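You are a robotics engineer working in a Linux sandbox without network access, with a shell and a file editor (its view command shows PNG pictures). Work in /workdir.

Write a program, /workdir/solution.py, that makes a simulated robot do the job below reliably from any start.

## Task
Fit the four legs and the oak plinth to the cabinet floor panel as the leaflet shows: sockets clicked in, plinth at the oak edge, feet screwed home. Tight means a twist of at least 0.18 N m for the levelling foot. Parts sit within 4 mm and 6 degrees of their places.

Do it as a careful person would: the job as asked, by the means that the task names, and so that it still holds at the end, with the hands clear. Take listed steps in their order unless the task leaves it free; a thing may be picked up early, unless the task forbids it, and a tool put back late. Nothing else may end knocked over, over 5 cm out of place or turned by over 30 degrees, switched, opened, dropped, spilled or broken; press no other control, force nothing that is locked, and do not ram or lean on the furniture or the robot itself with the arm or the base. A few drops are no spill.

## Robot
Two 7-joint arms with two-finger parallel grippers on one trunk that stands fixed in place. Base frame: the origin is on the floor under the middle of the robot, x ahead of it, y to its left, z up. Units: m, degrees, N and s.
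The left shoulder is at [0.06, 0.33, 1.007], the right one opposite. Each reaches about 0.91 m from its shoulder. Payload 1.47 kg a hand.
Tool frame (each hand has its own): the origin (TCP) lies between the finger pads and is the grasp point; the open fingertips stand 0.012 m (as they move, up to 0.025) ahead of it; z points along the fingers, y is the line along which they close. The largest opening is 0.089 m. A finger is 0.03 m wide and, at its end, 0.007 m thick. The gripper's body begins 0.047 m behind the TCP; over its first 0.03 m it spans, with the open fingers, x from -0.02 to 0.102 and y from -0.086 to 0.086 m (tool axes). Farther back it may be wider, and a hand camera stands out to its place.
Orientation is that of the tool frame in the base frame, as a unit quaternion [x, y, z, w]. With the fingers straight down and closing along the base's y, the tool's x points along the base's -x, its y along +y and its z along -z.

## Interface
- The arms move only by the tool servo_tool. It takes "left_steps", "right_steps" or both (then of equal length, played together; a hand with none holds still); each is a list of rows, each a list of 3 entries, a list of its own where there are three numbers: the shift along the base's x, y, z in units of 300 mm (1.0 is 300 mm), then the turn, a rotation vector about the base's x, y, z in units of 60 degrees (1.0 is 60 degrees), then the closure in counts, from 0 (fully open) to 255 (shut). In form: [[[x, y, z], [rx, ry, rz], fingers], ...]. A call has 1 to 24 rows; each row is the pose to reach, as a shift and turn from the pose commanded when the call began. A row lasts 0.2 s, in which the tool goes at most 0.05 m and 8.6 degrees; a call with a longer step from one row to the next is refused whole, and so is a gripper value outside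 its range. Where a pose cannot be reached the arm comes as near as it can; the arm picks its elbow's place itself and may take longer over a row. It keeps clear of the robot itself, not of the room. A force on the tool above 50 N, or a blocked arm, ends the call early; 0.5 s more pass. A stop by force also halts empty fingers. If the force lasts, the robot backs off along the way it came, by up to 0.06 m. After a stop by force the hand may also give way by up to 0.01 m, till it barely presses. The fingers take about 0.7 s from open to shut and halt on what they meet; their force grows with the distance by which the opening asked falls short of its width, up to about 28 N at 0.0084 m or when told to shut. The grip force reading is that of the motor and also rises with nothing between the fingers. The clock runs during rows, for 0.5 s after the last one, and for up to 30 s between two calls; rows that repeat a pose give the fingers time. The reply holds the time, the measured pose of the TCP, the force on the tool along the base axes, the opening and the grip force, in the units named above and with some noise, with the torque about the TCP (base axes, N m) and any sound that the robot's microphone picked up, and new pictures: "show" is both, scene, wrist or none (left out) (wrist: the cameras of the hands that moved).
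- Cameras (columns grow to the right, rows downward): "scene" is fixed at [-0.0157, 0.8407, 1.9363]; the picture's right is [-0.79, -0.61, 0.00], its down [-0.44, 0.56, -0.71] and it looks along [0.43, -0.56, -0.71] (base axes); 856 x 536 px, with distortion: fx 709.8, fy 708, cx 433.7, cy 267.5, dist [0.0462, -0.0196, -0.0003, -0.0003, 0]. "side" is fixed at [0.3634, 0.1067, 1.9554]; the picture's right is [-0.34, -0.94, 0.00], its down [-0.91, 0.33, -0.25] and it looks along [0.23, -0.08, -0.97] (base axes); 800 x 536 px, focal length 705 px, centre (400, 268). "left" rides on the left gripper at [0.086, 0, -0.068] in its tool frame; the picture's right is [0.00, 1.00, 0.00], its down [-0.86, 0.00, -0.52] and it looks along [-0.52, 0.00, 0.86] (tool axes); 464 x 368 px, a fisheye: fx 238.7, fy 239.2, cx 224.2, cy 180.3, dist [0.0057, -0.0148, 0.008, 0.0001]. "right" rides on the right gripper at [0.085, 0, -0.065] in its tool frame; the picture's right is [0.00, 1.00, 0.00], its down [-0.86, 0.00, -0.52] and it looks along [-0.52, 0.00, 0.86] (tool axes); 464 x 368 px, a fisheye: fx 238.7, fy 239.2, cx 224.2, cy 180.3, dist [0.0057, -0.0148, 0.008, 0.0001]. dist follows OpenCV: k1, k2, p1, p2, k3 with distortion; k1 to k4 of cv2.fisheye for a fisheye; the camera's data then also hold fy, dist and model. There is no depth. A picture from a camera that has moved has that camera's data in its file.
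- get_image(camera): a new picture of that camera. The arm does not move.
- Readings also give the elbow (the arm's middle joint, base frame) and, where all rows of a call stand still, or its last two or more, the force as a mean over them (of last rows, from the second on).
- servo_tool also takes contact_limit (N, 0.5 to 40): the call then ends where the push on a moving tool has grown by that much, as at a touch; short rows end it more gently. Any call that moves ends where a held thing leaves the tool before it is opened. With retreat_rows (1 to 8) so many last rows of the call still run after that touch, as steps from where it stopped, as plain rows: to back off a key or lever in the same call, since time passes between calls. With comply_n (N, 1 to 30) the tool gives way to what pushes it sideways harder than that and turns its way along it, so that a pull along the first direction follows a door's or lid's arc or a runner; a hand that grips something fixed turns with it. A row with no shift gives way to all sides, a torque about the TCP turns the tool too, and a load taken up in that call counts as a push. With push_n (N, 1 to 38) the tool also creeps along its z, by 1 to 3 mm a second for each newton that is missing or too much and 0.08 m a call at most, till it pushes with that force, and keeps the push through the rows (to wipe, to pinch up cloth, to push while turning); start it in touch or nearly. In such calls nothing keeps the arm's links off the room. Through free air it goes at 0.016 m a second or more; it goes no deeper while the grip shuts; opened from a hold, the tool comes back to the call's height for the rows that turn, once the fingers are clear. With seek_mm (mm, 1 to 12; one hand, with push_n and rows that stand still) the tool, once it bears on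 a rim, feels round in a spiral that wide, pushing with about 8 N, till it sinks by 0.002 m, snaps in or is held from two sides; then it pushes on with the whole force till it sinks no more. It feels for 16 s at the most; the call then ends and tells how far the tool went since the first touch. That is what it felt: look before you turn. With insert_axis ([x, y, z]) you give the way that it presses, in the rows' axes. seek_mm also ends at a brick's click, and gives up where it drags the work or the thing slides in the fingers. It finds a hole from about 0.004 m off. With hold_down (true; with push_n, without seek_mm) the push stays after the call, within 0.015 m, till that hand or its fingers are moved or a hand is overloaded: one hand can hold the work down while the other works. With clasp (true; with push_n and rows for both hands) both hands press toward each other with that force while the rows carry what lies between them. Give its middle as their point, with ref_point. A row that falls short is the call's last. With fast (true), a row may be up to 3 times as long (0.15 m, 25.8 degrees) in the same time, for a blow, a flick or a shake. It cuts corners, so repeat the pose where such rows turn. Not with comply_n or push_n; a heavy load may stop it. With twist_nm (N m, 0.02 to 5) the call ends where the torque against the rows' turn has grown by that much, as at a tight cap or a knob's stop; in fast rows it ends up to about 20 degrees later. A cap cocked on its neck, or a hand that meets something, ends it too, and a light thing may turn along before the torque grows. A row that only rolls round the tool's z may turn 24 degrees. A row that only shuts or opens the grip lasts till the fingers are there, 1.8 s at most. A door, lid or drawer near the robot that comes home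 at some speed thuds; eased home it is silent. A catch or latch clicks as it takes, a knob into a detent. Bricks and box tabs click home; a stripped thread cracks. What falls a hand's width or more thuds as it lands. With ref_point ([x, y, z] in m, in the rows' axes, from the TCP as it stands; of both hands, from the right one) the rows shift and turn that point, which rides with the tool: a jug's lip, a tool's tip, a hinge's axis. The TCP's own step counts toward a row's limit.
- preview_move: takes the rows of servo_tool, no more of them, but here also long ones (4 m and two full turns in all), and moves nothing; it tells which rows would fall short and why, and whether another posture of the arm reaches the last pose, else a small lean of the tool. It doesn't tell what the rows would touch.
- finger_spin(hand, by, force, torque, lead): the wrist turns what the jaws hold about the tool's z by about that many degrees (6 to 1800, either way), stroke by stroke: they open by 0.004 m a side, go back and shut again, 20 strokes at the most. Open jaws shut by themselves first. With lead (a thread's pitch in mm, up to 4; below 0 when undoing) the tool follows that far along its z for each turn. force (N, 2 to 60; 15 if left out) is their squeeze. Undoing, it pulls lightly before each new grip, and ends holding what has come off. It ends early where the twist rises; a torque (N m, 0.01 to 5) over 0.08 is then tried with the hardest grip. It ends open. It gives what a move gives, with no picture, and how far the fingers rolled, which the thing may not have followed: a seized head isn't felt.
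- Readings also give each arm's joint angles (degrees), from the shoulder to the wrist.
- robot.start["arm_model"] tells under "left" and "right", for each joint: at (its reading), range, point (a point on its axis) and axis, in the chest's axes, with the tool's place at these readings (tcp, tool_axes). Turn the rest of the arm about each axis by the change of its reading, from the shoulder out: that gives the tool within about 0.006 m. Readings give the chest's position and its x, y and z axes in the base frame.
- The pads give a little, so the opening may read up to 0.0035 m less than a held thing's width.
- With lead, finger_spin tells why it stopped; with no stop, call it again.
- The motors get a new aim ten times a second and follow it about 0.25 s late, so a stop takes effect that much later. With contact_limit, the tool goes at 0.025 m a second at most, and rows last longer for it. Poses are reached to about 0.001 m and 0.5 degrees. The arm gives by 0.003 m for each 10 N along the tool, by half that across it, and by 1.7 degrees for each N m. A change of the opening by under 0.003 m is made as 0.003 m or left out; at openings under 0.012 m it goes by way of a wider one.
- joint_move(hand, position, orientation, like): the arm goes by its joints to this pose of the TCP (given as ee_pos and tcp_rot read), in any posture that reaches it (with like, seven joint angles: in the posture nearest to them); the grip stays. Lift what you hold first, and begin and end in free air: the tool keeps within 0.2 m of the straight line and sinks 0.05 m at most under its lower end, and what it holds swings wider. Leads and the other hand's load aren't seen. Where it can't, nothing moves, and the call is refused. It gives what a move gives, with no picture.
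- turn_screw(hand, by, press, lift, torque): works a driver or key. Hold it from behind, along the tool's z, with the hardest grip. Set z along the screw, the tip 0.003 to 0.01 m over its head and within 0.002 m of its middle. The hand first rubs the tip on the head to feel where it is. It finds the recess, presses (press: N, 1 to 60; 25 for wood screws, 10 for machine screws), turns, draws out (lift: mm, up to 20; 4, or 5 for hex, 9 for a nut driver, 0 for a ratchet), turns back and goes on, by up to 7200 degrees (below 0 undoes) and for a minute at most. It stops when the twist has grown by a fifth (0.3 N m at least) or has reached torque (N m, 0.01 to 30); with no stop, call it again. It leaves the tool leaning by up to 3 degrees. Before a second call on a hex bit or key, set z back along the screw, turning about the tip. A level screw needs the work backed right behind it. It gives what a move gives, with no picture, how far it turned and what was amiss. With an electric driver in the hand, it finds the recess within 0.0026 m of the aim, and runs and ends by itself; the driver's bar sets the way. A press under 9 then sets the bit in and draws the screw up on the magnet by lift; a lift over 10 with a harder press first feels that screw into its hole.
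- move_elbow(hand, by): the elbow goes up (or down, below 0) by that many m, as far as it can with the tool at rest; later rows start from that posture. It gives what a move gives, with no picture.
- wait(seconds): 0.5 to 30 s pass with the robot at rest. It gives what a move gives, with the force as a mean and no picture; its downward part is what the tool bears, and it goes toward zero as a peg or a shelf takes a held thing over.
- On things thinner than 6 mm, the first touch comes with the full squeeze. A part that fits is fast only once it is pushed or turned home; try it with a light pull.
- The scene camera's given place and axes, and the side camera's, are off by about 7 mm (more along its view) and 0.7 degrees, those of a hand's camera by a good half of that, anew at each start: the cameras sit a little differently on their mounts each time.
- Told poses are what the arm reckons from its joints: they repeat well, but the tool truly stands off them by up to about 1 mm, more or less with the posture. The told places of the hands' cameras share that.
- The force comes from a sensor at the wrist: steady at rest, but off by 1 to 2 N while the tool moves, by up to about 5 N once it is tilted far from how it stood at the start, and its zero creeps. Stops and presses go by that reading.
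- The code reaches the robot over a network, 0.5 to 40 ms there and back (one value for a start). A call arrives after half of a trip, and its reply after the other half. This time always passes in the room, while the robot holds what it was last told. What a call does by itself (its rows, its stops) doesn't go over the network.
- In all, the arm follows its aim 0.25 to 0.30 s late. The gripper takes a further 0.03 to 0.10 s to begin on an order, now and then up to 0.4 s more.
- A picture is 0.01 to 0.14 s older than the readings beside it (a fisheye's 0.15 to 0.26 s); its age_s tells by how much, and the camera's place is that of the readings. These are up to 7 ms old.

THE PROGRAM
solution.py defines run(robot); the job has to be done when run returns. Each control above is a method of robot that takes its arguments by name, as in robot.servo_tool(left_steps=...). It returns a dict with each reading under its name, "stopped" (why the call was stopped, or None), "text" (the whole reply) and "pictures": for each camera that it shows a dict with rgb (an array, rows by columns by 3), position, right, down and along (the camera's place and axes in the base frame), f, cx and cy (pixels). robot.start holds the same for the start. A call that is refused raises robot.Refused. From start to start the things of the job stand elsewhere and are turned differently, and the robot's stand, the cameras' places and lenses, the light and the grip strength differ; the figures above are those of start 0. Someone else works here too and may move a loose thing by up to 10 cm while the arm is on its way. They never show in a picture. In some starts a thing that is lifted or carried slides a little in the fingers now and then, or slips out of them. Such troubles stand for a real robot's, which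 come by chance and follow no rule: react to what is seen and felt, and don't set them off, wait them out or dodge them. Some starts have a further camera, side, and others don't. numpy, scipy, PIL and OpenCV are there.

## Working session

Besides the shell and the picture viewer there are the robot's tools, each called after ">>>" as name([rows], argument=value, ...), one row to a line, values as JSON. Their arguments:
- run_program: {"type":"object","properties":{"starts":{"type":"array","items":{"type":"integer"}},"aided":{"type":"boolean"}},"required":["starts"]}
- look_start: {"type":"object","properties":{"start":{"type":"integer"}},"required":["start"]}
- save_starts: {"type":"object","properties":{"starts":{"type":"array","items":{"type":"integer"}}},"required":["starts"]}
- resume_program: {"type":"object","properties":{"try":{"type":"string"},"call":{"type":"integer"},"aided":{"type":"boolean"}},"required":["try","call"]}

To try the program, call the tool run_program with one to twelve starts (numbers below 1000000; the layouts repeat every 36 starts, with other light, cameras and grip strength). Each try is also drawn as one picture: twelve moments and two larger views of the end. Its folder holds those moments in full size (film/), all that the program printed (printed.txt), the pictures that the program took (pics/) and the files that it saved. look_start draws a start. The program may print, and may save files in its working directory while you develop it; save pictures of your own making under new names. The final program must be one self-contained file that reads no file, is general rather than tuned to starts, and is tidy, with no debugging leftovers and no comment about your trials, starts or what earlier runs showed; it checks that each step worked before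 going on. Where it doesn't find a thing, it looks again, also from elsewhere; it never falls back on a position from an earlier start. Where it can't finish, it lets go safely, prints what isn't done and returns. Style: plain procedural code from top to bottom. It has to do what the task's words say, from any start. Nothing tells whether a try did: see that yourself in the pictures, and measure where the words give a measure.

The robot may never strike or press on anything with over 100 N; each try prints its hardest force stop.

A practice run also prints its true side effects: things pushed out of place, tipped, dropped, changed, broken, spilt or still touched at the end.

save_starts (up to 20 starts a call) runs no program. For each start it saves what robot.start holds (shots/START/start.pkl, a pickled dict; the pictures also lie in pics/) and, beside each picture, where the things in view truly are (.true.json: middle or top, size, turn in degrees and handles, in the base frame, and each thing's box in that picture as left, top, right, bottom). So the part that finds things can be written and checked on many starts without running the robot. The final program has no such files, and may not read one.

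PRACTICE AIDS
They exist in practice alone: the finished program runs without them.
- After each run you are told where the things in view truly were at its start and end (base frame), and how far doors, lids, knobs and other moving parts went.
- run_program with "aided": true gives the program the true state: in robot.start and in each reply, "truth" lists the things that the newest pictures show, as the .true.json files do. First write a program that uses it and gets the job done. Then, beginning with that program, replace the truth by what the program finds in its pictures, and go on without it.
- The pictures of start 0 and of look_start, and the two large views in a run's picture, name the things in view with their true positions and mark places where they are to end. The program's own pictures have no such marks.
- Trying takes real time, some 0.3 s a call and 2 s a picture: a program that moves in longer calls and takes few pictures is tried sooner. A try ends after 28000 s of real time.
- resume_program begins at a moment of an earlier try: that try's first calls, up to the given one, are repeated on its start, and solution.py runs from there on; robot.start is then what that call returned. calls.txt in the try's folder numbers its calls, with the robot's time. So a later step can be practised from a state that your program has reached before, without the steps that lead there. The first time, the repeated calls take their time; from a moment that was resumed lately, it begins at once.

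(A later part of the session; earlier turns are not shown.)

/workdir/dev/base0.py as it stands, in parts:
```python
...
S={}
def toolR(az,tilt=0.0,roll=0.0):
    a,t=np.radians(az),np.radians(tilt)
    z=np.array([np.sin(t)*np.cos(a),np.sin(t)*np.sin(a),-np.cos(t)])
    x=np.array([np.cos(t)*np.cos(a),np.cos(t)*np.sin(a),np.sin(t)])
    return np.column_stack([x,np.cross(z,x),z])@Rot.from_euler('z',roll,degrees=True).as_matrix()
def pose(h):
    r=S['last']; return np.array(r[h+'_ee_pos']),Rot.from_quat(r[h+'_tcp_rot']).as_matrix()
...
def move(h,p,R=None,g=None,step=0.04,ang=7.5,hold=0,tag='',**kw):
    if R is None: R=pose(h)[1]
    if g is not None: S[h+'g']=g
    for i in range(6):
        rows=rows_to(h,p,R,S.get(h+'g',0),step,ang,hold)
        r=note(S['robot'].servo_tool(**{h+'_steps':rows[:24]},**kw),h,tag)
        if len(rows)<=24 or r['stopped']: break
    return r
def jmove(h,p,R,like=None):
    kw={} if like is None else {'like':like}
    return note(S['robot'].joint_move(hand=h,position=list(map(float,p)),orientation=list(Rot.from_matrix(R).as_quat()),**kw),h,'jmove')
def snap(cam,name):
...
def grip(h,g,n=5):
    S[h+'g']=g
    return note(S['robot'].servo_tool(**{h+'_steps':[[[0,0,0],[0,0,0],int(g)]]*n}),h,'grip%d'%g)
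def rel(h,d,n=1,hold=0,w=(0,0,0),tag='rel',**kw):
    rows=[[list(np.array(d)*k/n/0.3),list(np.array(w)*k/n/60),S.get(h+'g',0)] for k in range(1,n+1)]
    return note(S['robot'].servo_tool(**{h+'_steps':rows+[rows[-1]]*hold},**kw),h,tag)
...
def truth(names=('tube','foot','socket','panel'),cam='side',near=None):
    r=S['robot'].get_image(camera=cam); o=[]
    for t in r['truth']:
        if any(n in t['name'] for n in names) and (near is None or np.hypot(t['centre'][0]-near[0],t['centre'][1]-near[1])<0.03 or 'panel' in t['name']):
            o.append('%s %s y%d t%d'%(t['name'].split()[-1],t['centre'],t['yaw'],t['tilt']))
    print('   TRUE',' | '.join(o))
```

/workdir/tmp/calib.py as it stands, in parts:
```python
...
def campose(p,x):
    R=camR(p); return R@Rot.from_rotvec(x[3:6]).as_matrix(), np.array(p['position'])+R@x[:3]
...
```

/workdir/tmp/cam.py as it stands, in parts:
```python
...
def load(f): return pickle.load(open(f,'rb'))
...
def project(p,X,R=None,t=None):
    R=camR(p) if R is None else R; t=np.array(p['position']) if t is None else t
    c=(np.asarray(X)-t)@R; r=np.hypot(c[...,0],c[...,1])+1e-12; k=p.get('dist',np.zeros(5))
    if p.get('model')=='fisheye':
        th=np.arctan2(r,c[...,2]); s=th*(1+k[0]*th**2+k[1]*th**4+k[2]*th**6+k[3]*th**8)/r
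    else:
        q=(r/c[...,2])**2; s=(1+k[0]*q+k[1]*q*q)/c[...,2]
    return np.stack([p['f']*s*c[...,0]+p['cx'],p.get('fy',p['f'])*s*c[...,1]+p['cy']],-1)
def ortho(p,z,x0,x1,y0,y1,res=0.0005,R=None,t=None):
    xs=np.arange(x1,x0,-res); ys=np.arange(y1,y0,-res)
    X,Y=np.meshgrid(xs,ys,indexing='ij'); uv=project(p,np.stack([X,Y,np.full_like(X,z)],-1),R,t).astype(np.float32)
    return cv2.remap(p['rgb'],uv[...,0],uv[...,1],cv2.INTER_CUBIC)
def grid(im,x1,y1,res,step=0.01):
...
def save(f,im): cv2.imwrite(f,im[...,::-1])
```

```bash
cd /workdir/runs/; d=$(ls -d * | tail -1); cd $d; head -36 printed.txt | sed 's/^rel right//; s/ w 0.0[0-9]* 2[0-9.]* *$//' | cut -c1-330
```

```text
 right t=89.2 [0.6632 0.0438 0.92  ] F [-0.7 -0.2 -0.3] T [ 0.04 -0.1  -0.06]
 right t=90.1 [0.6621 0.0443 0.898 ] F [-0.8  0.  -0.2] T [-0.01 -0.11 -0.07]
 t=91.3 [0.6621 0.0441 0.896 ] F [-0.5  0.1 -0.1] T [-0.02 -0.07 -0.04]
 t=92.4 [0.6622 0.0442 0.895 ] F [-0.6  0.2 -0.3] T [-0.03 -0.07 -0.04]
 t=93.5 [0.6625 0.0442 0.8927] F [-0.5 -0.2 -0.2] T [ 0.02 -0.06 -0.04]
 t=94.7 [0.6624 0.044  0.8917] F [-0.6 -0.2  0. ] T [ 0.02 -0.07 -0.05]
 t=95.8 [0.6623 0.0441 0.8904] F [-0.2  0.  -0.5] T [ 0.05 -0.13 -0.06]
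 t=96.9 [0.6628 0.044  0.8898] F [-0.8 -0.1  1.4] T [ 0.03 -0.11 -0.06]
 t=98.0 [0.6629 0.0441 0.8897] F [-0.9 -0.5  3.3] T [ 0.01 -0.03 -0.04]
 t=99.1 [0.6628 0.0439 0.8896] F [-1.  -0.3  5.2] T [ 0.02 -0.07 -0.06]
   TRUE panel [0.722, -0.052, 0.749] y-91 t0 | tube [0.663, 0.043, 0.81] y-131 t0 | socket [0.663, 0.044, 0.766] y-111 t0 | foot [0.663, 0.043, 0.868] y-22 t0
 t=101.1 [0.6634 0.0444 0.8898] F [-1.1 -0.3  5.7] T [-0.07 -0.04 -0.04]
   TRUE panel [0.722, -0.052, 0.749] y-91 t0 | tube [0.663, 0.044, 0.81] y-169 t1 | socket [0.663, 0.044, 0.766] y-111 t0 | foot [0.663, 0.044, 0.868] y-62 t1
 t=103.1 [0.6629 0.0441 0.8898] F [-0.5 -0.9  7.1] T [-0.09 -0.04  0.01]
   TRUE panel [0.722, -0.052, 0.749] y-91 t0 | tube [0.663, 0.045, 0.81] y170 t1 | socket [0.663, 0.044, 0.766] y-111 t0 | foot [0.663, 0.044, 0.868] y-102 t1
grip50 right t=105.1 [0.6629 0.0437 0.89  ] F [-0.2 -0.2  0.2] T [ 0.03 -0.03  0.  ] w 0.0713 0.0  
 t=107.6 [0.6622 0.0437 0.885 ] F [-0.4 -0.5  0. ] T [ 0.04 -0.07 -0.01] w 0.0713 0.0  
grip255 right t=108.9 [0.662  0.0442 0.8854] F [-0.5 -0.3  0.4] T [ 0.   -0.05 -0.03]
 t=110.9 [0.662  0.044  0.8855] F [-0.3  0.3  2.6] T [ 0.01  0.   -0.02]
   TRUE panel [0.722, -0.052, 0.749] y-91 t0 | tube [0.664, 0.044, 0.811] y131 t0 | socket [0.663, 0.044, 0.766] y-111 t0 | foot [0.664, 0.044, 0.868] y-142 t0
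 t=112.8 [0.6626 0.0441 0.8856] F [-0.3  0.2  4. ] T [-0.02  0.04 -0.02]
   TRUE panel [0.722, -0.052, 0.749] y-91 t0 | tube [0.664, 0.044, 0.81] y91 t0 | socket [0.663, 0.044, 0.766] y-111 t0 | foot [0.664, 0.044, 0.868] y178 t0
grip50 right t=114.0 [0.6621 0.0438 0.8837] F [-0.1  0.   0.1] T [ 0.   -0.01 -0.01] w 0.0716 0.1  
 t=116.7 [0.6626 0.0439 0.8846] F [-0.7 -0.5 -0.2] T [ 0.06 -0.09 -0.05] w 0.0716 0.0  
grip255 right t=118.0 [0.6625 0.0439 0.8848] F [-0.6 -0.5  0.2] T [ 0.06 -0.07 -0.04]
 t=119.9 [0.6617 0.0446 0.8849] F [-1.   1.   2.1] T [ 0.03 -0.03 -0.07]
   TRUE panel [0.722, -0.052, 0.749] y-91 t0 | tube [0.663, 0.044, 0.811] y50 t0 | socket [0.663, 0.044, 0.766] y-111 t0 | foot [0.663, 0.045, 0.868] y138 t0
 t=121.9 [0.6628 0.044  0.8848] F [-0.2  0.1  3.4] T [ 0.07 -0.07  0.01]
   TRUE panel [0.722, -0.052, 0.749] y-91 t0 | tube [0.664, 0.044, 0.81] y10 t0 | socket [0.663, 0.044, 0.766] y-111 t0 | foot [0.664, 0.044, 0.868] y98 t0
grip50 right t=123.0 [0.662  0.0437 0.8834] F [-0.5  0.2 -0.3] T [-0.04 -0.1  -0.02] w 0.0713 0.0  
 t=125.5 [0.6627 0.0441 0.8839] F [-0.2 -0.2  0.6] T [ 0.   -0.02 -0.01] w 0.0713 0.1  
grip255 right t=126.9 [0.6625 0.0436 0.8841] F [-0.7 -0.7  1.7] T [ 0.09 -0.06 -0.04]
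 t=128.8 [0.6623 0.0438 0.8843] F [-1.2 -0.2  2.2] T [ 0.06 -0.15 -0.05]
   TRUE panel [0.722, -0.052, 0.749] y-91 t0 | tube [0.663, 0.044, 0.811] y-29 t0 | socket [0.663, 0.044, 0.766] y-111 t0 | foot [0.663, 0.044, 0.868] y58 t0
 t=130.8 [0.6625 0.044  0.8844] F [0.  0.1 3. ] T [ 0.12 -0.13  0.03]
   TRUE panel [0.722, -0.052, 0.749] y-91 t0 | tube [0.663, 0.044, 0.811] y-70 t0 | socket [0.663, 0.044, 0.766] y-111 t0 | foot [0.663, 0.044, 0.868] y18 t0
```

```bash
cd /workdir; cat dev/base0.py > solution.py; cat >> solution.py <<'E'
def run(robot):
    S['robot']=robot; S['last']=robot.wait(seconds=0.5); S['rightg']=255
    h='right'; H=np.array([0.6625,0.0438,0])
    for s,F in enumerate([10,20,30,38,38,38,38,38,38,38,38,38,38,38]):
        try:
            rel(h,[0,0,0],hold=6,push_n=F,insert_axis=[0,0,-1],tag='push%d'%F)
            for k in range(2):
                rel(h,[0,0,0],w=(0,0,-40),n=8,hold=0,push_n=F,insert_axis=[0,0,-1]); truth(('tube','foot','panel'),near=H)
        except robot.Refused as e:
            print(e); return
        rel(h,[0,0,0],hold=8,push_n=1,insert_axis=[0,0,-1],tag='relax')
        grip(h,50,2)
        for i in range(2): move(h,H+[0,0,0.884],toolR(70,30))
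        grip(h,255,2)
    snap(h,'f6')
E
```

```text
(no output)
```

>>> resume_program(try="006_start0", call=126, aided=true)

```text
start 0: the program ran to its end; ended at 364 s after 142 calls; force stops 0; side effects: pl foot2 is still touched; picture: runs/007_start0/film.png
truly, at the start (base frame, m): cabinet floor panel middle [0.721, -0.051, 0.749], turned -90.0 degrees; leg tube middle [0.552, 0.027, 0.787], turned -110.0 degrees; leg tube middle [0.584, 0.162, 0.787], turned -93.0 degrees; leg tube middle [0.601, 0.239, 0.787], turned -71.0 degrees; leg tube middle [0.726, 0.404, 0.787], turned -104.0 degrees; oak plinth middle [0.715, -0.419, 0.788], turned 0.0 degrees; leg socket middle [0.682, 0.283, 0.766], turned -90.0 degrees; levelling foot middle [0.589, -0.277, 0.757], turned -69.0 degrees; leg socket middle [0.682, 0.197, 0.766], turned -90.0 degrees; levelling foot middle [0.673, -0.27, 0.757], turned -103.0 degrees; leg socket middle [0.768, 0.283, 0.766], turned -90.0 degrees; levelling foot middle [0.766, -0.262, 0.757], turned -87.0 degrees; leg socket middle [0.768, 0.197, 0.766], turned -90.0 degrees; levelling foot middle [0.874, -0.288, 0.757], turned -106.0 degrees
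truly, at the end (base frame, m): cabinet floor panel middle [0.719, -0.052, 0.749], turned -89.0 degrees; leg tube middle [0.552, 0.027, 0.787], turned -110.0 degrees; leg tube middle [0.584, 0.162, 0.787], turned -93.0 degrees; leg tube middle [0.601, 0.239, 0.787], turned -71.0 degrees; leg tube middle [0.66, 0.042, 0.811], turned 42.0 degrees; oak plinth middle [0.715, -0.419, 0.788], turned 0.0 degrees; leg socket middle [0.682, 0.283, 0.766], turned -90.0 degrees; levelling foot middle [0.589, -0.277, 0.757], turned -69.0 degrees; leg socket middle [0.682, 0.197, 0.766], turned -90.0 degrees; levelling foot middle [0.673, -0.27, 0.757], turned -103.0 degrees; leg socket middle [0.658, 0.042, 0.766], turned -112.0 degrees; levelling foot middle [0.662, 0.041, 0.861], turned -142.0 degrees; leg socket middle [0.768, 0.197, 0.766], turned -90.0 degrees; levelling foot middle [0.874, -0.288, 0.757], turned -106.0 degrees; leaflet middle [0.987, -0.01, 0.873], turned -84.0 degrees
0425 0.8446] F [ 3.1 -0.1  1. ] T [ 0.05 -0.24  0.01] w 0.0543 23.1  
grip50 right t=329.5 [0.6628 0.0442 0.8438] F [-0.2  0.   0.1] T [-0.02 -0.04 -0.01] w 0.0713 0.1  
 right t=332.2 [0.6615 0.044  0.8832] F [-0.4 -0.3  0. ] T [ 0.03 -0.05 -0.03] w 0.0713 0.0  
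 right t=332.9 [0.6636 0.0437 0.8853] F [-0.4 -0.3 -0.6] T [ 0.04 -0.07 -0.03] w 0.0713 0.0  
grip255 right t=334.6 [0.6636 0.0434 0.8842] F [-0.4 -0.3 -0.1] T [ 0.01 -0.06 -0.02] w 0.054 28.1  
push38 right t=336.5 [0.6683 0.0482 0.8799] F [-4.7  0.1 30.8] T [ 0.03  0.21 -0.05] w 0.0543 27.6  
rel right t=338.6 [0.6695 0.0471 0.8577] F [-1.1  0.8 25.5] T [ 0.01  0.01 -0.01] w 0.0543 26.1  
   TRUE panel [0.719, -0.052, 0.749] y-89 t0 | tube [0.661, 0.043, 0.811] y50 t5 | foot [0.665, 0.044, 0.861] y-40 t5
rel right t=340.8 [0.6693 0.0413 0.8437] F [-9.1 -8.3 37.7] T [-0.45  0.49  0.12] w 0.0529 19.2  
   TRUE panel [0.719, -0.052, 0.749] y-89 t0 | tube [0.66, 0.043, 0.81] y45 t1 | foot [0.661, 0.043, 0.86] y-77 t1
relax right t=343.2 [0.665  0.0414 0.8436] F [ 2.  -2.3  1. ] T [-0.14 -0.14  0.01] w 0.0521 18.1  
grip50 right t=344.4 [0.6627 0.044  0.8431] F [-0.4  0.   2.3] T [ 0.    0.04 -0.01] w 0.0721 0.1  
 right t=347.3 [0.6629 0.0431 0.8835] F [-0.3 -0.4 -0.2] T [ 0.06 -0.05 -0.02] w 0.0721 0.1  
 right t=348.0 [0.6625 0.0438 0.8833] F [-0.5  0.2 -0.2] T [-0.03 -0.05 -0.04] w 0.0721 0.1  
grip255 right t=349.6 [0.6625 0.0438 0.8835] F [-0.5  0.   0. ] T [ 0.   -0.04 -0.03] w 0.0537 27.8  
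push38 right t=351.5 [0.6679 0.0476 0.8778] F [-4.3 -0.7 29.9] T [-0.02  0.21 -0.09] w 0.054 28.3  
rel right t=353.7 [0.6705 0.0472 0.8588] F [-0.5 -0.1 29.9] T [ 0.05 -0.04  0.01] w 0.0532 26.5  
   TRUE panel [0.719, -0.052, 0.749] y-89 t0 | tube [0.662, 0.043, 0.811] y47 t6 | foot [0.667, 0.045, 0.861] y-104 t6
rel right t=355.9 [0.6694 0.0423 0.8424] F [-6.6 -8.4 39.3] T [-0.46  0.25  0.18] w 0.0543 23.1  
   TRUE panel [0.719, -0.052, 0.749] y-89 t0 | tube [0.66, 0.043, 0.811] y42 t3 | foot [0.663, 0.043, 0.86] y-142 t3
relax right t=358.3 [0.6642 0.0423 0.8424] F [ 1.7 -2.2  1.3] T [-0.06 -0.2   0.04] w 0.0548 22.1  
grip50 right t=359.4 [0.6629 0.044  0.8417] F [-0.6 -0.2  0.5] T [ 0.   -0.07  0.  ] w 0.0713 0.0  
 right t=362.1 [0.6619 0.0433 0.883 ] F [-0.5  0.4 -0.8] T [ 0.   -0.07 -0.04] w 0.0713 0.1  
 right t=362.9 [0.6628 0.0438 0.8847] F [-0.7 -0.3 -0.1] T [ 0.03 -0.09 -0.06] w 0.0713 0.1  
grip255 right t=364.2 [0.6628 0.0438 0.885 ] F [-0.6 -0.1 -0.1] T [ 0.01 -0.08 -0.05] w 0.054 27.4
```

```bash
cd /workdir/runs/007_start0; grep -E "^rel|TRUE" printed.txt | head -44 | sed 's/^rel right t=[0-9.]*//; s/ w 0.0[0-9]* [0-9.]* *$//; s/TRUE panel[^|]*|//' | paste - - | cut -c1-230; grep heard printed.txt
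```

```text
 [0.6639 0.0449 0.8812] F [-2.3 -1.5  9.4] T [-0.1   0.03  0.  ]	    tube [0.664, 0.045, 0.811] y126 t1 | foot [0.665, 0.045, 0.868] y178 t1
 [0.664  0.0445 0.881 ] F [-1.7 -1.9 10.8] T [-0.13 -0.03  0.03]	    tube [0.664, 0.044, 0.81] y123 t1 | foot [0.666, 0.044, 0.868] y138 t1
relax right t=164.0 [0.6628 0.0438 0.8814] F [1.2 0.3 1.6] T [ 0.03 -0.21 -0.01]	 [0.6665 0.0456 0.8828] F [-3.6 -1.4 19.6] T [-0.06  0.06 -0.03]
    tube [0.666, 0.045, 0.811] y120 t4 | foot [0.669, 0.047, 0.867] y99 t4	 [0.6675 0.0435 0.8823] F [-1.1 -2.5 20.9] T [-0.38 -0.23 -0.01]
    tube [0.666, 0.044, 0.811] y116 t4 | foot [0.67, 0.043, 0.867] y59 t4	relax right t=178.5 [0.6629 0.0431 0.8825] F [1.2 0.4 2.3] T [ 0.14 -0.26  0.02]
 [0.6688 0.0477 0.8808] F [-2.1 -1.3 29.2] T [-0.02 -0.1   0.  ]	    tube [0.666, 0.045, 0.811] y113 t4 | foot [0.67, 0.047, 0.867] y16 t4
 [0.6685 0.0454 0.8774] F [-3.  -3.  30.4] T [-0.29 -0.1   0.03]	    tube [0.666, 0.045, 0.811] y110 t4 | foot [0.669, 0.045, 0.866] y-24 t4
relax right t=193.0 [0.6638 0.0446 0.8773] F [1.7 1.3 0.3] T [ 0.18 -0.36  0.01]	 [0.6699 0.0487 0.8571] F [-0.1  0.1 25.3] T [ 0.08 -0.14 -0.02]
    tube [0.665, 0.045, 0.811] y106 t3 | foot [0.667, 0.047, 0.866] y-74 t3	 [0.6695 0.045  0.8464] F [-6.4 -5.5 39.2] T [-0.32  0.43  0.06]
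    tube [0.664, 0.045, 0.81] y99 t1 | foot [0.665, 0.045, 0.866] y-113 t1	relax right t=207.7 [0.6647 0.0439 0.8467] F [3.1 1.2 1.4] T [ 0.08 -0.18 -0.03]
 [0.6652 0.0485 0.8464] F [-2.5  0.5 17.4] T [0.16 0.24 0.01]	    tube [0.662, 0.044, 0.81] y99 t1 | foot [0.661, 0.045, 0.865] y-145 t1
 [0.669  0.045  0.8462] F [-7.2 -7.  38.8] T [-0.17  0.41  0.11]	    tube [0.663, 0.045, 0.81] y91 t1 | foot [0.664, 0.045, 0.865] y175 t1
relax right t=223.1 [0.6642 0.0442 0.8469] F [2.9 1.1 0.4] T [ 0.17 -0.29  0.02]	 [0.6702 0.049  0.8644] F [-0.9 -1.3 31. ] T [-0.03 -0.09 -0.01]
    tube [0.664, 0.045, 0.811] y93 t6 | foot [0.668, 0.048, 0.865] y135 t6	 [0.6687 0.0457 0.8459] F [-6.7 -6.4 38.9] T [-0.25  0.25  0.09]
    tube [0.662, 0.044, 0.811] y88 t3 | foot [0.664, 0.046, 0.865] y99 t3	relax right t=237.8 [0.6642 0.0455 0.8457] F [2.7 1.2 1.3] T [ 0.08 -0.27 -0.02]
 [0.6701 0.0487 0.861 ] F [-0.8  0.1 30.2] T [ 0.07 -0.05  0.03]	    tube [0.663, 0.044, 0.811] y90 t5 | foot [0.667, 0.047, 0.865] y73 t5
 [0.6684 0.0457 0.8456] F [-8.8 -6.5 39.4] T [-0.18  0.42  0.09]	    tube [0.662, 0.044, 0.811] y86 t2 | foot [0.663, 0.046, 0.864] y32 t2
relax right t=253.1 [0.6646 0.0448 0.846 ] F [2.8 1.4 1.8] T [ 0.14 -0.33  0.01]	 [0.6703 0.0482 0.8607] F [-0.8 -0.5 29.4] T [ 0.06 -0.15  0.01]
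    tube [0.662, 0.043, 0.811] y83 t5 | foot [0.666, 0.045, 0.864] y-14 t6	 [0.67   0.0427 0.8459] F [-8.3 -8.6 39. ] T [-0.4   0.36  0.13]
    tube [0.66, 0.043, 0.811] y80 t3 | foot [0.663, 0.043, 0.864] y-51 t2	relax right t=268.4 [0.6648 0.0421 0.8458] F [ 2.3 -1.4  1.4] T [ 0.02 -0.23  0.03]
 [0.6663 0.0461 0.8466] F [-0.6 -0.4 16.2] T [-0.03  0.    0.01]	    tube [0.659, 0.042, 0.81] y80 t1 | foot [0.659, 0.042, 0.863] y-82 t1
 [0.6689 0.0428 0.8455] F [-7.8 -9.1 39.4] T [-0.24  0.56  0.17]	    tube [0.66, 0.043, 0.81] y75 t1 | foot [0.661, 0.044, 0.863] y-123 t1
```

```bash
cd /workdir; cat >> dev/base0.py <<'E'
def brief(r,h,H,cam='side'):
    t=S['robot'].get_image(camera=cam)['truth']; o=''
    for n in('tube','foot','socket'):
        for q in t:
            if n in q['name'] and np.hypot(q['centre'][0]-H[0],q['centre'][1]-H[1])<0.03: o+=' %s z%.3f y%d t%d'%(n,q['centre'][2],q['yaw'],q['tilt'])
    o+=' panel %s'%[(q['centre'][:2],q['yaw']) for q in t if 'panel' in q['name']]
    R=pose(h)[1]
    print('B az%.0f z%.4f'%(np.degrees(np.arctan2(R[1,0],R[0,0])),r[h+'_ee_pos'][2]),'F',r[h+'_wrist_force'],'Tz',r[h+'_ft_torque'][2],o,r['stopped'] or '')
E
cat dev/base0.py > solution.py; cat >> solution.py <<'E'
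def run(robot):
    S['robot']=robot; S['last']=robot.wait(seconds=0.5); S['rightg']=255
    h='right'; H=np.array([0.6592,0.042,0])
    grip(h,50,2); move(h,H+[0,0,0.95]); move(h,[0.55,-0.30,1.02],toolR(0,0))
    h='left'
    move(h,H+[0,0,0.95],toolR(-25,0),g=40)
    move(h,H+[0,0,0.95],toolR(90,0))
    for s,F in enumerate([10,15,20,25,25]):
        for i in range(2): move(h,H+[0,0,0.882],toolR(90,0))
        brief(grip(h,255,4),h,H)
        brief(rel(h,[0,0,0],hold=6,push_n=F,tag='push%d'%F),h,H)
        for k in range(6):
            brief(rel(h,[0,0,0],w=(0,0,-20),n=4,hold=0,push_n=F),h,H)
        brief(rel(h,[0,0,0],hold=8,push_n=1,tag='relax'),h,H)
        brief(grip(h,40,2),h,H)
E
```

```text
(no output)
```

>>> resume_program(try="007_start0", call=268, aided=true)

```text
start 0: the program ran to its end; ended at 475 s after 116 calls; force stops 0; side effects: none; picture: runs/008_start0/film.png
truly, at the start (base frame, m): cabinet floor panel middle [0.721, -0.051, 0.749], turned -90.0 degrees; leg tube middle [0.552, 0.027, 0.787], turned -110.0 degrees; leg tube middle [0.584, 0.162, 0.787], turned -93.0 degrees; leg tube middle [0.601, 0.239, 0.787], turned -71.0 degrees; leg tube middle [0.726, 0.404, 0.787], turned -104.0 degrees; oak plinth middle [0.715, -0.419, 0.788], turned 0.0 degrees; leg socket middle [0.682, 0.283, 0.766], turned -90.0 degrees; levelling foot middle [0.589, -0.277, 0.757], turned -69.0 degrees; leg socket middle [0.682, 0.197, 0.766], turned -90.0 degrees; levelling foot middle [0.673, -0.27, 0.757], turned -103.0 degrees; leg socket middle [0.768, 0.283, 0.766], turned -90.0 degrees; levelling foot middle [0.766, -0.262, 0.757], turned -87.0 degrees; leg socket middle [0.768, 0.197, 0.766], turned -90.0 degrees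; levelling foot middle [0.874, -0.288, 0.757], turned -106.0 degrees
truly, at the end (base frame, m): cabinet floor panel middle [0.719, -0.052, 0.749], turned -89.0 degrees; leg tube middle [0.552, 0.027, 0.787], turned -110.0 degrees; leg tube middle [0.584, 0.162, 0.787], turned -93.0 degrees; leg tube middle [0.601, 0.239, 0.787], turned -71.0 degrees; leg tube middle [0.658, 0.042, 0.811], turned -138.0 degrees; oak plinth middle [0.715, -0.419, 0.788], turned 0.0 degrees; leg socket middle [0.682, 0.283, 0.766], turned -90.0 degrees; levelling foot middle [0.589, -0.277, 0.757], turned -69.0 degrees; leg socket middle [0.682, 0.197, 0.766], turned -90.0 degrees; levelling foot middle [0.673, -0.27, 0.757], turned -103.0 degrees; leg socket middle [0.658, 0.042, 0.766], turned -139.0 degrees; levelling foot middle [0.658, 0.042, 0.86], turned -15.0 degrees; leg socket middle [0.768, 0.197, 0.766], turned -90.0 degrees; levelling foot middle [0.874, -0.288, 0.757], turned -106.0 degrees; leaflet middle [0.987, -0.01, 0.873], turned -84.0 degrees
.1] T [ 0.   -0.03  0.  ] w 0.0748 0.0  
 left t=459.6 [0.6588 0.0418 0.8824] F [-0.1  0.   0.2] T [ 0.02 -0.01 -0.01] w 0.0748 0.0  
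grip255 left t=461.3 [0.6591 0.0418 0.8825] F [-0.2  0.   0.1] T [ 0.01 -0.02 -0.01] w 0.0521 27.8  
B az90 z0.8825 F [-0.2, 0.0, 0.1] Tz -0.01  tube z0.811 y-18 t0 foot z0.860 y105 t0 socket z0.766 y-130 t0 panel [([0.719, -0.052], -89.0)] 
push25 left t=463.3 [0.6611 0.0398 0.8817] F [-6.7  2.3 24.8] T [0.14 0.49 0.01] w 0.0521 28.1  
B az90 z0.8817 F [-6.7, 2.3, 24.8] Tz 0.01  tube z0.810 y-18 t1 foot z0.859 y105 t1 socket z0.766 y-130 t0 panel [([0.719, -0.052], -89.0)] 
rel left t=464.6 [0.6606 0.0396 0.8815] F [-6.5  1.8 24. ] T [0.02 0.47 0.07] w 0.0524 27.7  
B az71 z0.8815 F [-6.5, 1.8, 24.0] Tz 0.07  tube z0.810 y-38 t2 foot z0.859 y85 t2 socket z0.766 y-131 t0 panel [([0.719, -0.052], -89.0)] 
rel left t=466.0 [0.661  0.0406 0.8812] F [-7.2  3.3 24. ] T [0.25 0.51 0.1 ] w 0.0524 27.7  
B az51 z0.8812 F [-7.2, 3.3, 24.0] Tz 0.1  tube z0.810 y-58 t2 foot z0.859 y65 t2 socket z0.766 y-133 t0 panel [([0.719, -0.052], -89.0)] 
rel left t=467.4 [0.6617 0.0405 0.8807] F [-5.2  2.3 23.6] T [0.26 0.31 0.08] w 0.0524 27.5  
B az31 z0.8807 F [-5.2, 2.3, 23.6] Tz 0.08  tube z0.810 y-78 t2 foot z0.859 y45 t2 socket z0.766 y-134 t0 panel [([0.719, -0.052], -89.0)] 
rel left t=468.7 [0.6627 0.0402 0.8804] F [-4.5  2.1 24.5] T [0.2  0.17 0.09] w 0.0524 27.6  
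B az11 z0.8804 F [-4.5, 2.1, 24.5] Tz 0.09  tube z0.811 y-98 t3 foot z0.860 y25 t3 socket z0.766 y-136 t0 panel [([0.719, -0.052], -89.0)] 
rel left t=470.1 [0.6631 0.0397 0.8801] F [-3.1  1.3 25. ] T [0.13 0.   0.1 ] w 0.0524 28.2  
B az-10 z0.8801 F [-3.1, 1.3, 25.0] Tz 0.1  tube z0.811 y-118 t4 foot z0.860 y5 t4 socket z0.766 y-137 t0 panel [([0.719, -0.052], -89.0)] 
rel left t=471.5 [0.6626 0.0382 0.8798] F [-3.4  0.5 23.6] T [0.01 0.11 0.08] w 0.0521 28.1  
B az-30 z0.8798 F [-3.4, 0.5, 23.6] Tz 0.08  tube z0.811 y-138 t4 foot z0.860 y-15 t4 socket z0.766 y-139 t0 panel [([0.719, -0.052], -89.0)] 
relax left t=473.8 [0.6608 0.0401 0.88  ] F [ 1.7 -1.7  1.6] T [-0.23 -0.21  0.  ] w 0.0521 27.6  
B az-30 z0.8800 F [1.7, -1.7, 1.6] Tz 0.0  tube z0.811 y-138 t3 foot z0.860 y-15 t3 socket z0.766 y-139 t0 panel [([0.719, -0.052], -89.0)] 
grip40 left t=475.0 [0.6586 0.0414 0.8783] F [-0.2  0.   0.3] T [ 0.02 -0.03  0.  ] w 0.0748 0.1  
B az-30 z0.8783 F [-0.2, 0.0, 0.3] Tz 0.0  tube z0.811 y-138 t0 foot z0.860 y-15 t0 socket z0.766 y-139 t0 panel [([0.719, -0.052], -89.0)]
```

```bash
cd /workdir/runs/; d=$(ls -d * | tail -1); cd $d; grep -E "^B|heard" printed.txt | cut -c1-200
```

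```text
B az90 z0.8821 F [-0.2, -0.1, -0.2] Tz 0.0  tube z0.811 y42 t0 foot z0.860 y-142 t0 socket z0.766 y-112 t0 panel [([0.719, -0.052], -89.0)] 
B az90 z0.8818 F [-2.6, 1.2, 9.8] Tz 0.0  tube z0.810 y42 t0 foot z0.860 y-142 t0 socket z0.766 y-112 t0 panel [([0.719, -0.052], -89.0)] 
B az70 z0.8817 F [-2.9, 1.0, 10.2] Tz 0.02  tube z0.810 y41 t1 foot z0.860 y-162 t0 socket z0.766 y-112 t0 panel [([0.719, -0.052], -89.0)] 
B az50 z0.8815 F [-3.0, 0.6, 9.1] Tz 0.01  tube z0.810 y39 t1 foot z0.860 y178 t0 socket z0.766 y-112 t0 panel [([0.719, -0.052], -89.0)] 
B az30 z0.8814 F [-4.8, 2.2, 11.2] Tz 0.03  tube z0.810 y25 t1 foot z0.859 y158 t1 socket z0.766 y-112 t0 panel [([0.719, -0.052], -89.0)] 
B az10 z0.8814 F [-3.6, 1.8, 11.2] Tz 0.04  tube z0.810 y5 t1 foot z0.859 y138 t1 socket z0.766 y-112 t0 panel [([0.719, -0.052], -89.0)] 
B az-10 z0.8814 F [-3.1, 1.7, 10.7] Tz 0.03  tube z0.810 y-15 t1 foot z0.860 y118 t1 socket z0.766 y-112 t0 panel [([0.719, -0.052], -89.0)] 
B az-30 z0.8814 F [-2.9, 0.8, 10.2] Tz 0.03  tube z0.810 y-35 t1 foot z0.860 y98 t1 socket z0.766 y-112 t0 panel [([0.719, -0.052], -89.0)] 
B az-30 z0.8818 F [0.3, -0.7, 0.3] Tz 0.01  tube z0.811 y-35 t1 foot z0.860 y98 t1 socket z0.766 y-112 t0 panel [([0.719, -0.052], -89.0)] 
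B az-30 z0.8818 F [-0.2, -0.1, 0.1] Tz 0.01  tube z0.811 y-35 t0 foot z0.860 y98 t0 socket z0.766 y-112 t0 panel [([0.719, -0.052], -89.0)] 
B az90 z0.8825 F [-0.3, 0.1, 0.3] Tz 0.01  tube z0.811 y-35 t0 foot z0.860 y98 t0 socket z0.766 y-112 t0 panel [([0.719, -0.052], -89.0)] 
B az90 z0.8821 F [-4.0, 1.2, 14.9] Tz 0.03  tube z0.810 y-35 t1 foot z0.859 y98 t1 socket z0.766 y-112 t0 panel [([0.719, -0.052], -89.0)] 
B az70 z0.8821 F [-5.3, 0.9, 15.6] Tz 0.08  tube z0.810 y-52 t1 foot z0.859 y78 t1 socket z0.766 y-112 t0 panel [([0.719, -0.052], -89.0)] 
B az50 z0.8819 F [-5.1, 1.1, 14.4] Tz 0.05  tube z0.810 y-72 t1 foot z0.859 y58 t1 socket z0.766 y-113 t0 panel [([0.719, -0.052], -89.0)] 
B az30 z0.8818 F [-5.5, 2.3, 15.0] Tz 0.05  tube z0.810 y-91 t1 foot z0.859 y39 t1 socket z0.766 y-113 t0 panel [([0.719, -0.052], -89.0)] 
B az10 z0.8818 F [-4.5, 2.4, 15.3] Tz 0.05  tube z0.810 y-111 t2 foot z0.860 y19 t2 socket z0.766 y-113 t0 panel [([0.719, -0.052], -89.0)] 
B az-10 z0.8819 F [-3.8, 2.5, 14.7] Tz 0.06  tube z0.811 y-131 t2 foot z0.860 y-1 t2 socket z0.766 y-114 t0 panel [([0.719, -0.052], -89.0)] 
B az-30 z0.8820 F [-2.0, 1.4, 14.1] Tz 0.04  tube z0.811 y-151 t3 foot z0.860 y-21 t3 socket z0.766 y-114 t0 panel [([0.719, -0.052], -89.0)] 
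B az-30 z0.8823 F [0.8, -1.4, 0.4] Tz 0.01  tube z0.811 y-151 t2 foot z0.860 y-21 t2 socket z0.766 y-114 t0 panel [([0.719, -0.052], -89.0)] 
B az-30 z0.8822 F [-0.1, 0.2, 0.0] Tz 0.0  tube z0.811 y-151 t0 foot z0.860 y-21 t0 socket z0.766 y-114 t0 panel [([0.719, -0.052], -89.0)] 
B az90 z0.8831 F [-0.1, 0.1, -0.1] Tz 0.01  tube z0.811 y-151 t1 foot z0.860 y-21 t1 socket z0.766 y-114 t0 panel [([0.719, -0.052], -89.0)] 
B az90 z0.8823 F [-5.6, 1.5, 20.1] Tz 0.03  tube z0.810 y-151 t1 foot z0.859 y-21 t1 socket z0.766 y-114 t0 panel [([0.719, -0.052], -89.0)] 
B az70 z0.8823 F [-6.2, 0.6, 19.4] Tz 0.09  tube z0.810 y-166 t2 foot z0.859 y-41 t2 socket z0.766 y-115 t0 panel [([0.719, -0.052], -89.0)] 
B az50 z0.8818 F [-6.9, 2.1, 19.7] Tz 0.1  tube z0.810 y174 t1 foot z0.859 y-60 t1 socket z0.766 y-116 t0 panel [([0.719, -0.052], -89.0)] 
B az30 z0.8815 F [-6.5, 3.0, 19.9] Tz 0.09  tube z0.811 y154 t2 foot z0.860 y-80 t2 socket z0.766 y-117 t0 panel [([0.719, -0.052], -89.0)] 
B az10 z0.8818 F [-4.1, 2.7, 19.6] Tz 0.06  tube z0.811 y134 t3 foot z0.860 y-100 t3 socket z0.766 y-118 t0 panel [([0.719, -0.052], -89.0)] 
B az-10 z0.8816 F [-3.1, 1.8, 19.2] Tz 0.06  tube z0.811 y115 t3 foot z0.860 y-120 t3 socket z0.766 y-119 t0 panel [([0.719, -0.052], -89.0)] 
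B az-30 z0.8817 F [-2.9, 0.7, 19.3] Tz 0.07  tube z0.811 y95 t4 foot z0.860 y-140 t4 socket z0.766 y-120 t0 panel [([0.719, -0.052], -89.0)] 
B az-30 z0.8820 F [-0.1, -2.5, 1.8] Tz 0.01  tube z0.811 y95 t2 foot z0.860 y-139 t2 socket z0.766 y-120 t0 panel [([0.719, -0.052], -89.0)] 
B az-30 z0.8818 F [-0.3, 0.2, 0.1] Tz 0.0  tube z0.811 y95 t0 foot z0.860 y-139 t0 socket z0.766 y-120 t0 panel [([0.719, -0.052], -89.0)] 
B az90 z0.8829 F [-0.3, 0.3, 0.1] Tz 0.01  tube z0.811 y95 t0 foot z0.860 y-139 t0 socket z0.766 y-120 t0 panel [([0.719, -0.052], -89.0)] 
B az90 z0.8822 F [-6.3, 1.6, 23.9] Tz 0.02  tube z0.810 y96 t2 foot z0.859 y-139 t2 socket z0.766 y-120 t0 panel [([0.719, -0.052], -89.0)] 
B az70 z0.8811 F [-6.2, 2.2, 23.8] Tz 0.1  tube z0.810 y80 t2 foot z0.859 y-157 t2 socket z0.766 y-122 t0 panel [([0.719, -0.052], -89.0)] 
B az50 z0.8805 F [-6.4, 2.6, 24.2] Tz 0.07  tube z0.810 y61 t2 foot z0.859 y-176 t2 socket z0.766 y-123 t0 panel [([0.719, -0.052], -89.0)] 
B az30 z0.8803 F [-5.4, 3.0, 24.9] Tz 0.07  tube z0.810 y41 t2 foot z0.859 y164 t2 socket z0.766 y-125 t0 panel [([0.719, -0.052], -89.0)] 
B az10 z0.8800 F [-4.3, 2.4, 24.6] Tz 0.08  tube z0.810 y21 t3 foot z0.859 y144 t3 socket z0.766 y-127 t0 panel [([0.719, -0.052], -89.0)] 
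B az-10 z0.8795 F [-3.5, 1.9, 23.8] Tz 0.07  tube z0.811 y2 t3 foot z0.860 y125 t3 socket z0.766 y-128 t0 panel [([0.719, -0.052], -89.0)] 
B az-30 z0.8791 F [-2.9, 0.8, 25.0] Tz 0.1  tube z0.811 y-18 t4 foot z0.860 y105 t4 socket z0.766 y-130 t0 panel [([0.719, -0.052], -89.0)] 
B az-30 z0.8793 F [1.8, -1.6, 1.4] Tz 0.01  tube z0.811 y-18 t2 foot z0.860 y105 t2 socket z0.766 y-130 t0 panel [([0.719, -0.052], -89.0)] 
B az-30 z0.8778 F [-0.3, 0.0, -0.1] Tz 0.0  tube z0.811 y-18 t0 foot z0.860 y105 t0 socket z0.766 y-130 t0 panel [([0.719, -0.052], -89.0)] 
B az90 z0.8825 F [-0.2, 0.0, 0.1] Tz -0.01  tube z0.811 y-18 t0 foot z0.860 y105 t0 socket z0.766 y-130 t0 panel [([0.719, -0.052], -89.0)] 
B az90 z0.8817 F [-6.7, 2.3, 24.8] Tz 0.01  tube z0.810 y-18 t1 foot z0.859 y105 t1 socket z0.766 y-130 t0 panel [([0.719, -0.052], -89.0)] 
B az71 z0.8815 F [-6.5, 1.8, 24.0] Tz 0.07  tube z0.810 y-38 t2 foot z0.859 y85 t2 socket z0.766 y-131 t0 panel [([0.719, -0.052], -89.0)] 
B az51 z0.8812 F [-7.2, 3.3, 24.0] Tz 0.1  tube z0.810 y-58 t2 foot z0.859 y65 t2 socket z0.766 y-133 t0 panel [([0.719, -0.052], -89.0)] 
B az31 z0.8807 F [-5.2, 2.3, 23.6] Tz 0.08  tube z0.810 y-78 t2 foot z0.859 y45 t2 socket z0.766 y-134 t0 panel [([0.719, -0.052], -89.0)] 
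B az11 z0.8804 F [-4.5, 2.1, 24.5] Tz 0.09  tube z0.811 y-98 t3 foot z0.860 y25 t3 socket z0.766 y-136 t0 panel [([0.719, -0.052], -89.0)] 
B az-10 z0.8801 F [-3.1, 1.3, 25.0] Tz 0.1  tube z0.811 y-118 t4 foot z0.860 y5 t4 socket z0.766 y-137 t0 panel [([0.719, -0.052], -89.0)] 
B az-30 z0.8798 F [-3.4, 0.5, 23.6] Tz 0.08  tube z0.811 y-138 t4 foot z0.860 y-15 t4 socket z0.766 y-139 t0 panel [([0.719, -0.052], -89.0)] 
B az-30 z0.8800 F [1.7, -1.7, 1.6] Tz 0.0  tube z0.811 y-138 t3 foot z0.860 y-15 t3 socket z0.766 y-139 t0 panel [([0.719, -0.052], -89.0)] 
B az-30 z0.8783 F [-0.2, 0.0, 0.3] Tz 0.0  tube z0.811 y-138 t0 foot z0.860 y-15 t0 socket z0.766 y-139 t0 panel [([0.719, -0.052], -89.0)] 
```

```bash
cd /workdir/tmp; cat > m2.py <<'E'
from calib import *
cal=load('cal0.pkl'); d='../runs/003_start0/'
def g(im,gam=0.55): return (255*(im/255.)**gam).astype(np.uint8)
def circ(c,r,n=40):
    a=np.linspace(0,2*np.pi,n); return np.array(c)+r*np.stack([np.cos(a),np.sin(a),0*a],-1)
def box(x0,x1,y0,y1,z0,z1):
    o=[];s=np.linspace(0,1,30)[:,None]
    C=np.array([[x,y,z] for x in(x0,x1) for y in(y0,y1) for z in(z0,z1)])
    for i in range(8):
        for j in range(i):
            if (C[i]!=C[j]).sum()==1: o.append(C[i]+s*(C[j]-C[i]))
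    return o
def over(p,x,curves,crop,k=4):
    im=cv2.resize(g(p['rgb']),None,fx=k,fy=k,interpolation=cv2.INTER_CUBIC)
    for c in curves:
        for u in project(p,c,*campose(p,x)): cv2.circle(im,tuple(np.round((u+0.5)*k-0.5).astype(int).tolist()),1,(255,0,0),-1)
    return im[crop[1]*k:crop[3]*k,crop[0]*k:crop[2]*k]
if __name__=='__main__':
    cv=box(0.565,0.865,-0.453,-0.441,0.748,0.828)
    for s in(-1,1):
        for z,r in((0.788,0.017),(0.788,0.021),(0.776,0.021)): cv.append(circ([0.715+s*0.095,-0.406,z],r))
    for f in [(0.673,-0.27),(0.766,-0.262),(0.589,-0.277)]:
        for z,r in((0.774,0.026),(0.762,0.027),(0.74,0.018)): cv.append(circ([*f,z],r))
    a=over(load(d+'v_R1.pkl'),cal['r'],cv,(200,0,370,320)); b=over(load(d+'v_R3.pkl'),cal['r'],cv,(70,0,400,320))
    save('a.png',np.hstack([a,b]))
    p=load(d+'v_R0.pkl'); q=load(d+'v_L0.pkl')
    save('b.png',np.hstack([grid(ortho(q,0.74,0.4,1.2,0.0,0.8,0.002,*campose(q,cal['l'])),1.2,0.8,0.002,0.02),grid(ortho(p,0.74,0.4,1.2,-0.8,0.0,0.002,*campose(p,cal['r'])),1.2,0.0,0.002,0.02)]))
E
python3 m2.py
```

```text
(no output)
```

View /workdir/tmp/a.png

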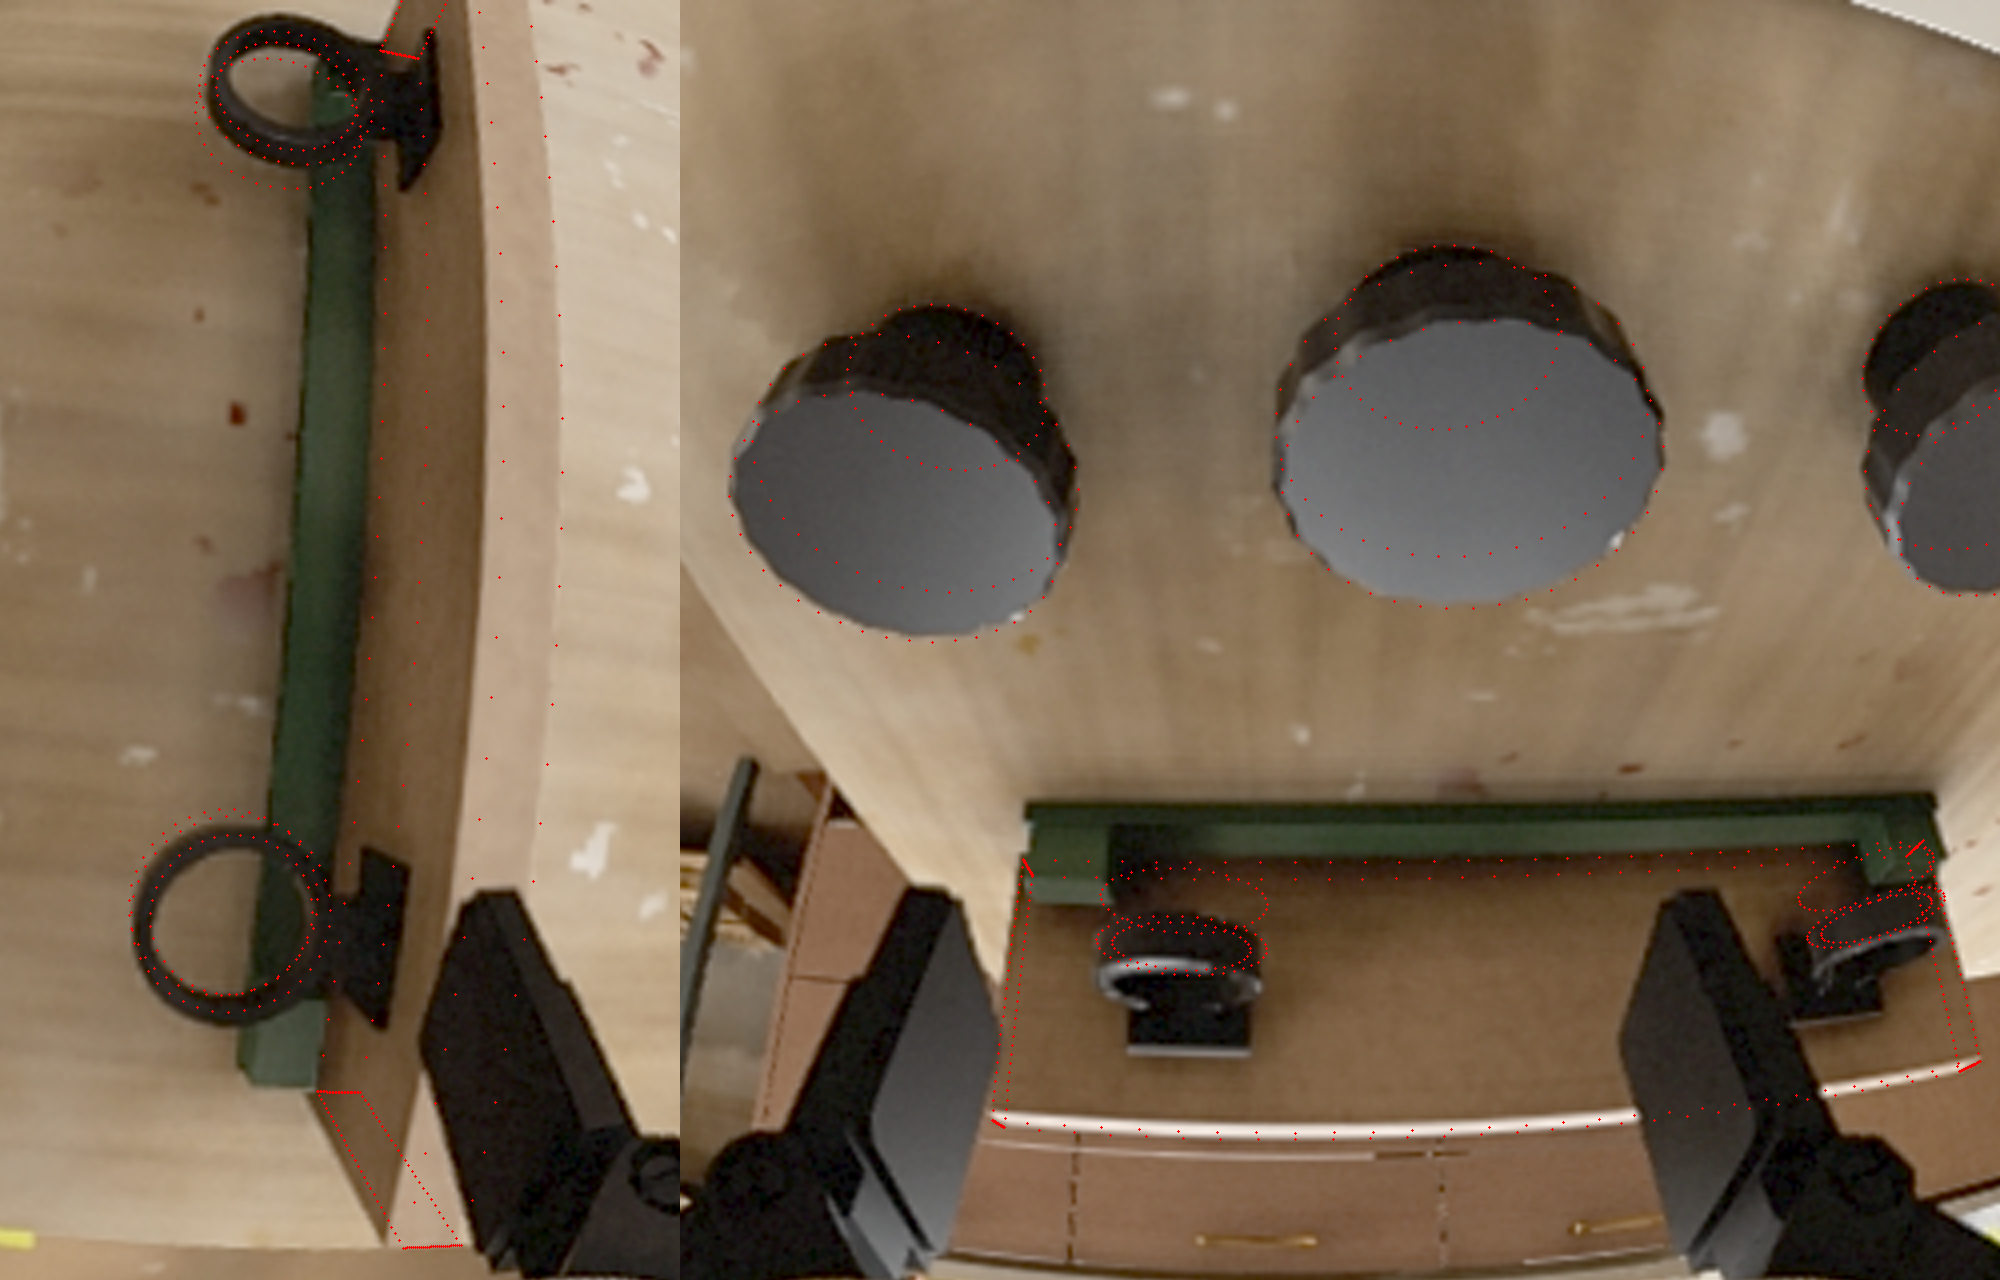

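View /workdir/tmp/b.png

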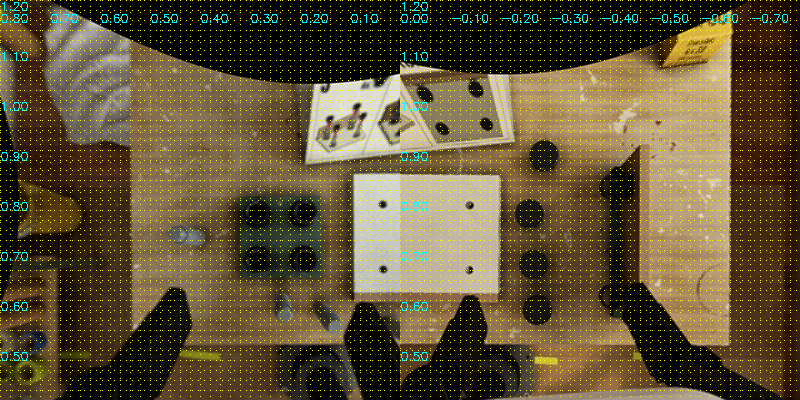

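```bash
cd /workdir; cat dev/base0.py > solution.py; cat >> solution.py <<'E'
def run(robot):
    S['robot']=robot; S['last']=robot.start
    jmove('left',[0.55,0.30,1.02],toolR(0,0),[0,10,0,90,0,80,0])
    jmove('right',[0.55,-0.30,1.02],toolR(0,0),[0,10,0,90,0,80,0])
    A=np.array([0.60,0.03,0.10])
    def prev(h,path,g):
        p0,R0=pose(h); rows=[[list((p-p0)/0.3),list(Rot.from_matrix(R@R0.T).as_rotvec(degrees=True)/60),g] for p,R in path]
        return robot.preview_move(**{h+'_steps':rows})
    first=True
    for az,tl in((-120,85),(-70,85)):
        R=toolR(az,tl)
        move('left',A+[0,0.1,0.86],toolR(-60,60),g=170)
        move('left',A+[0,0,0.825]-0.012*R[:,2],R,hold=1); print(S['last']['left_joint angles'],S['last']['left_elbow'])
        snap('side',f'h{az}'); snap('scene',f'c{az}')
        for tt,azs in((0,range(-135,181,45)),(25,(0,20,40,60))):
            for a in azs:
                Rt=toolR(a,tt)
                move('right',A+[0,-0.03,1.03],toolR(a*0.5,tt),g=70,tag='x')
                move('right',A+[0,-0.03,1.03],Rt,g=70,tag='x')
                r=prev('right',[(A+[0,0,z],Rt) for z in(1.0,0.95,0.92,0.90,0.885,0.875)],70)
                if first: print({k:v for k,v in r.items()}); first=False
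                print('P',az,tt,a,r['text'][:260].replace('\n',' / '))
        move('right',[0.55,-0.30,1.05],toolR(0,0))
E
```

```text
(no output)
```

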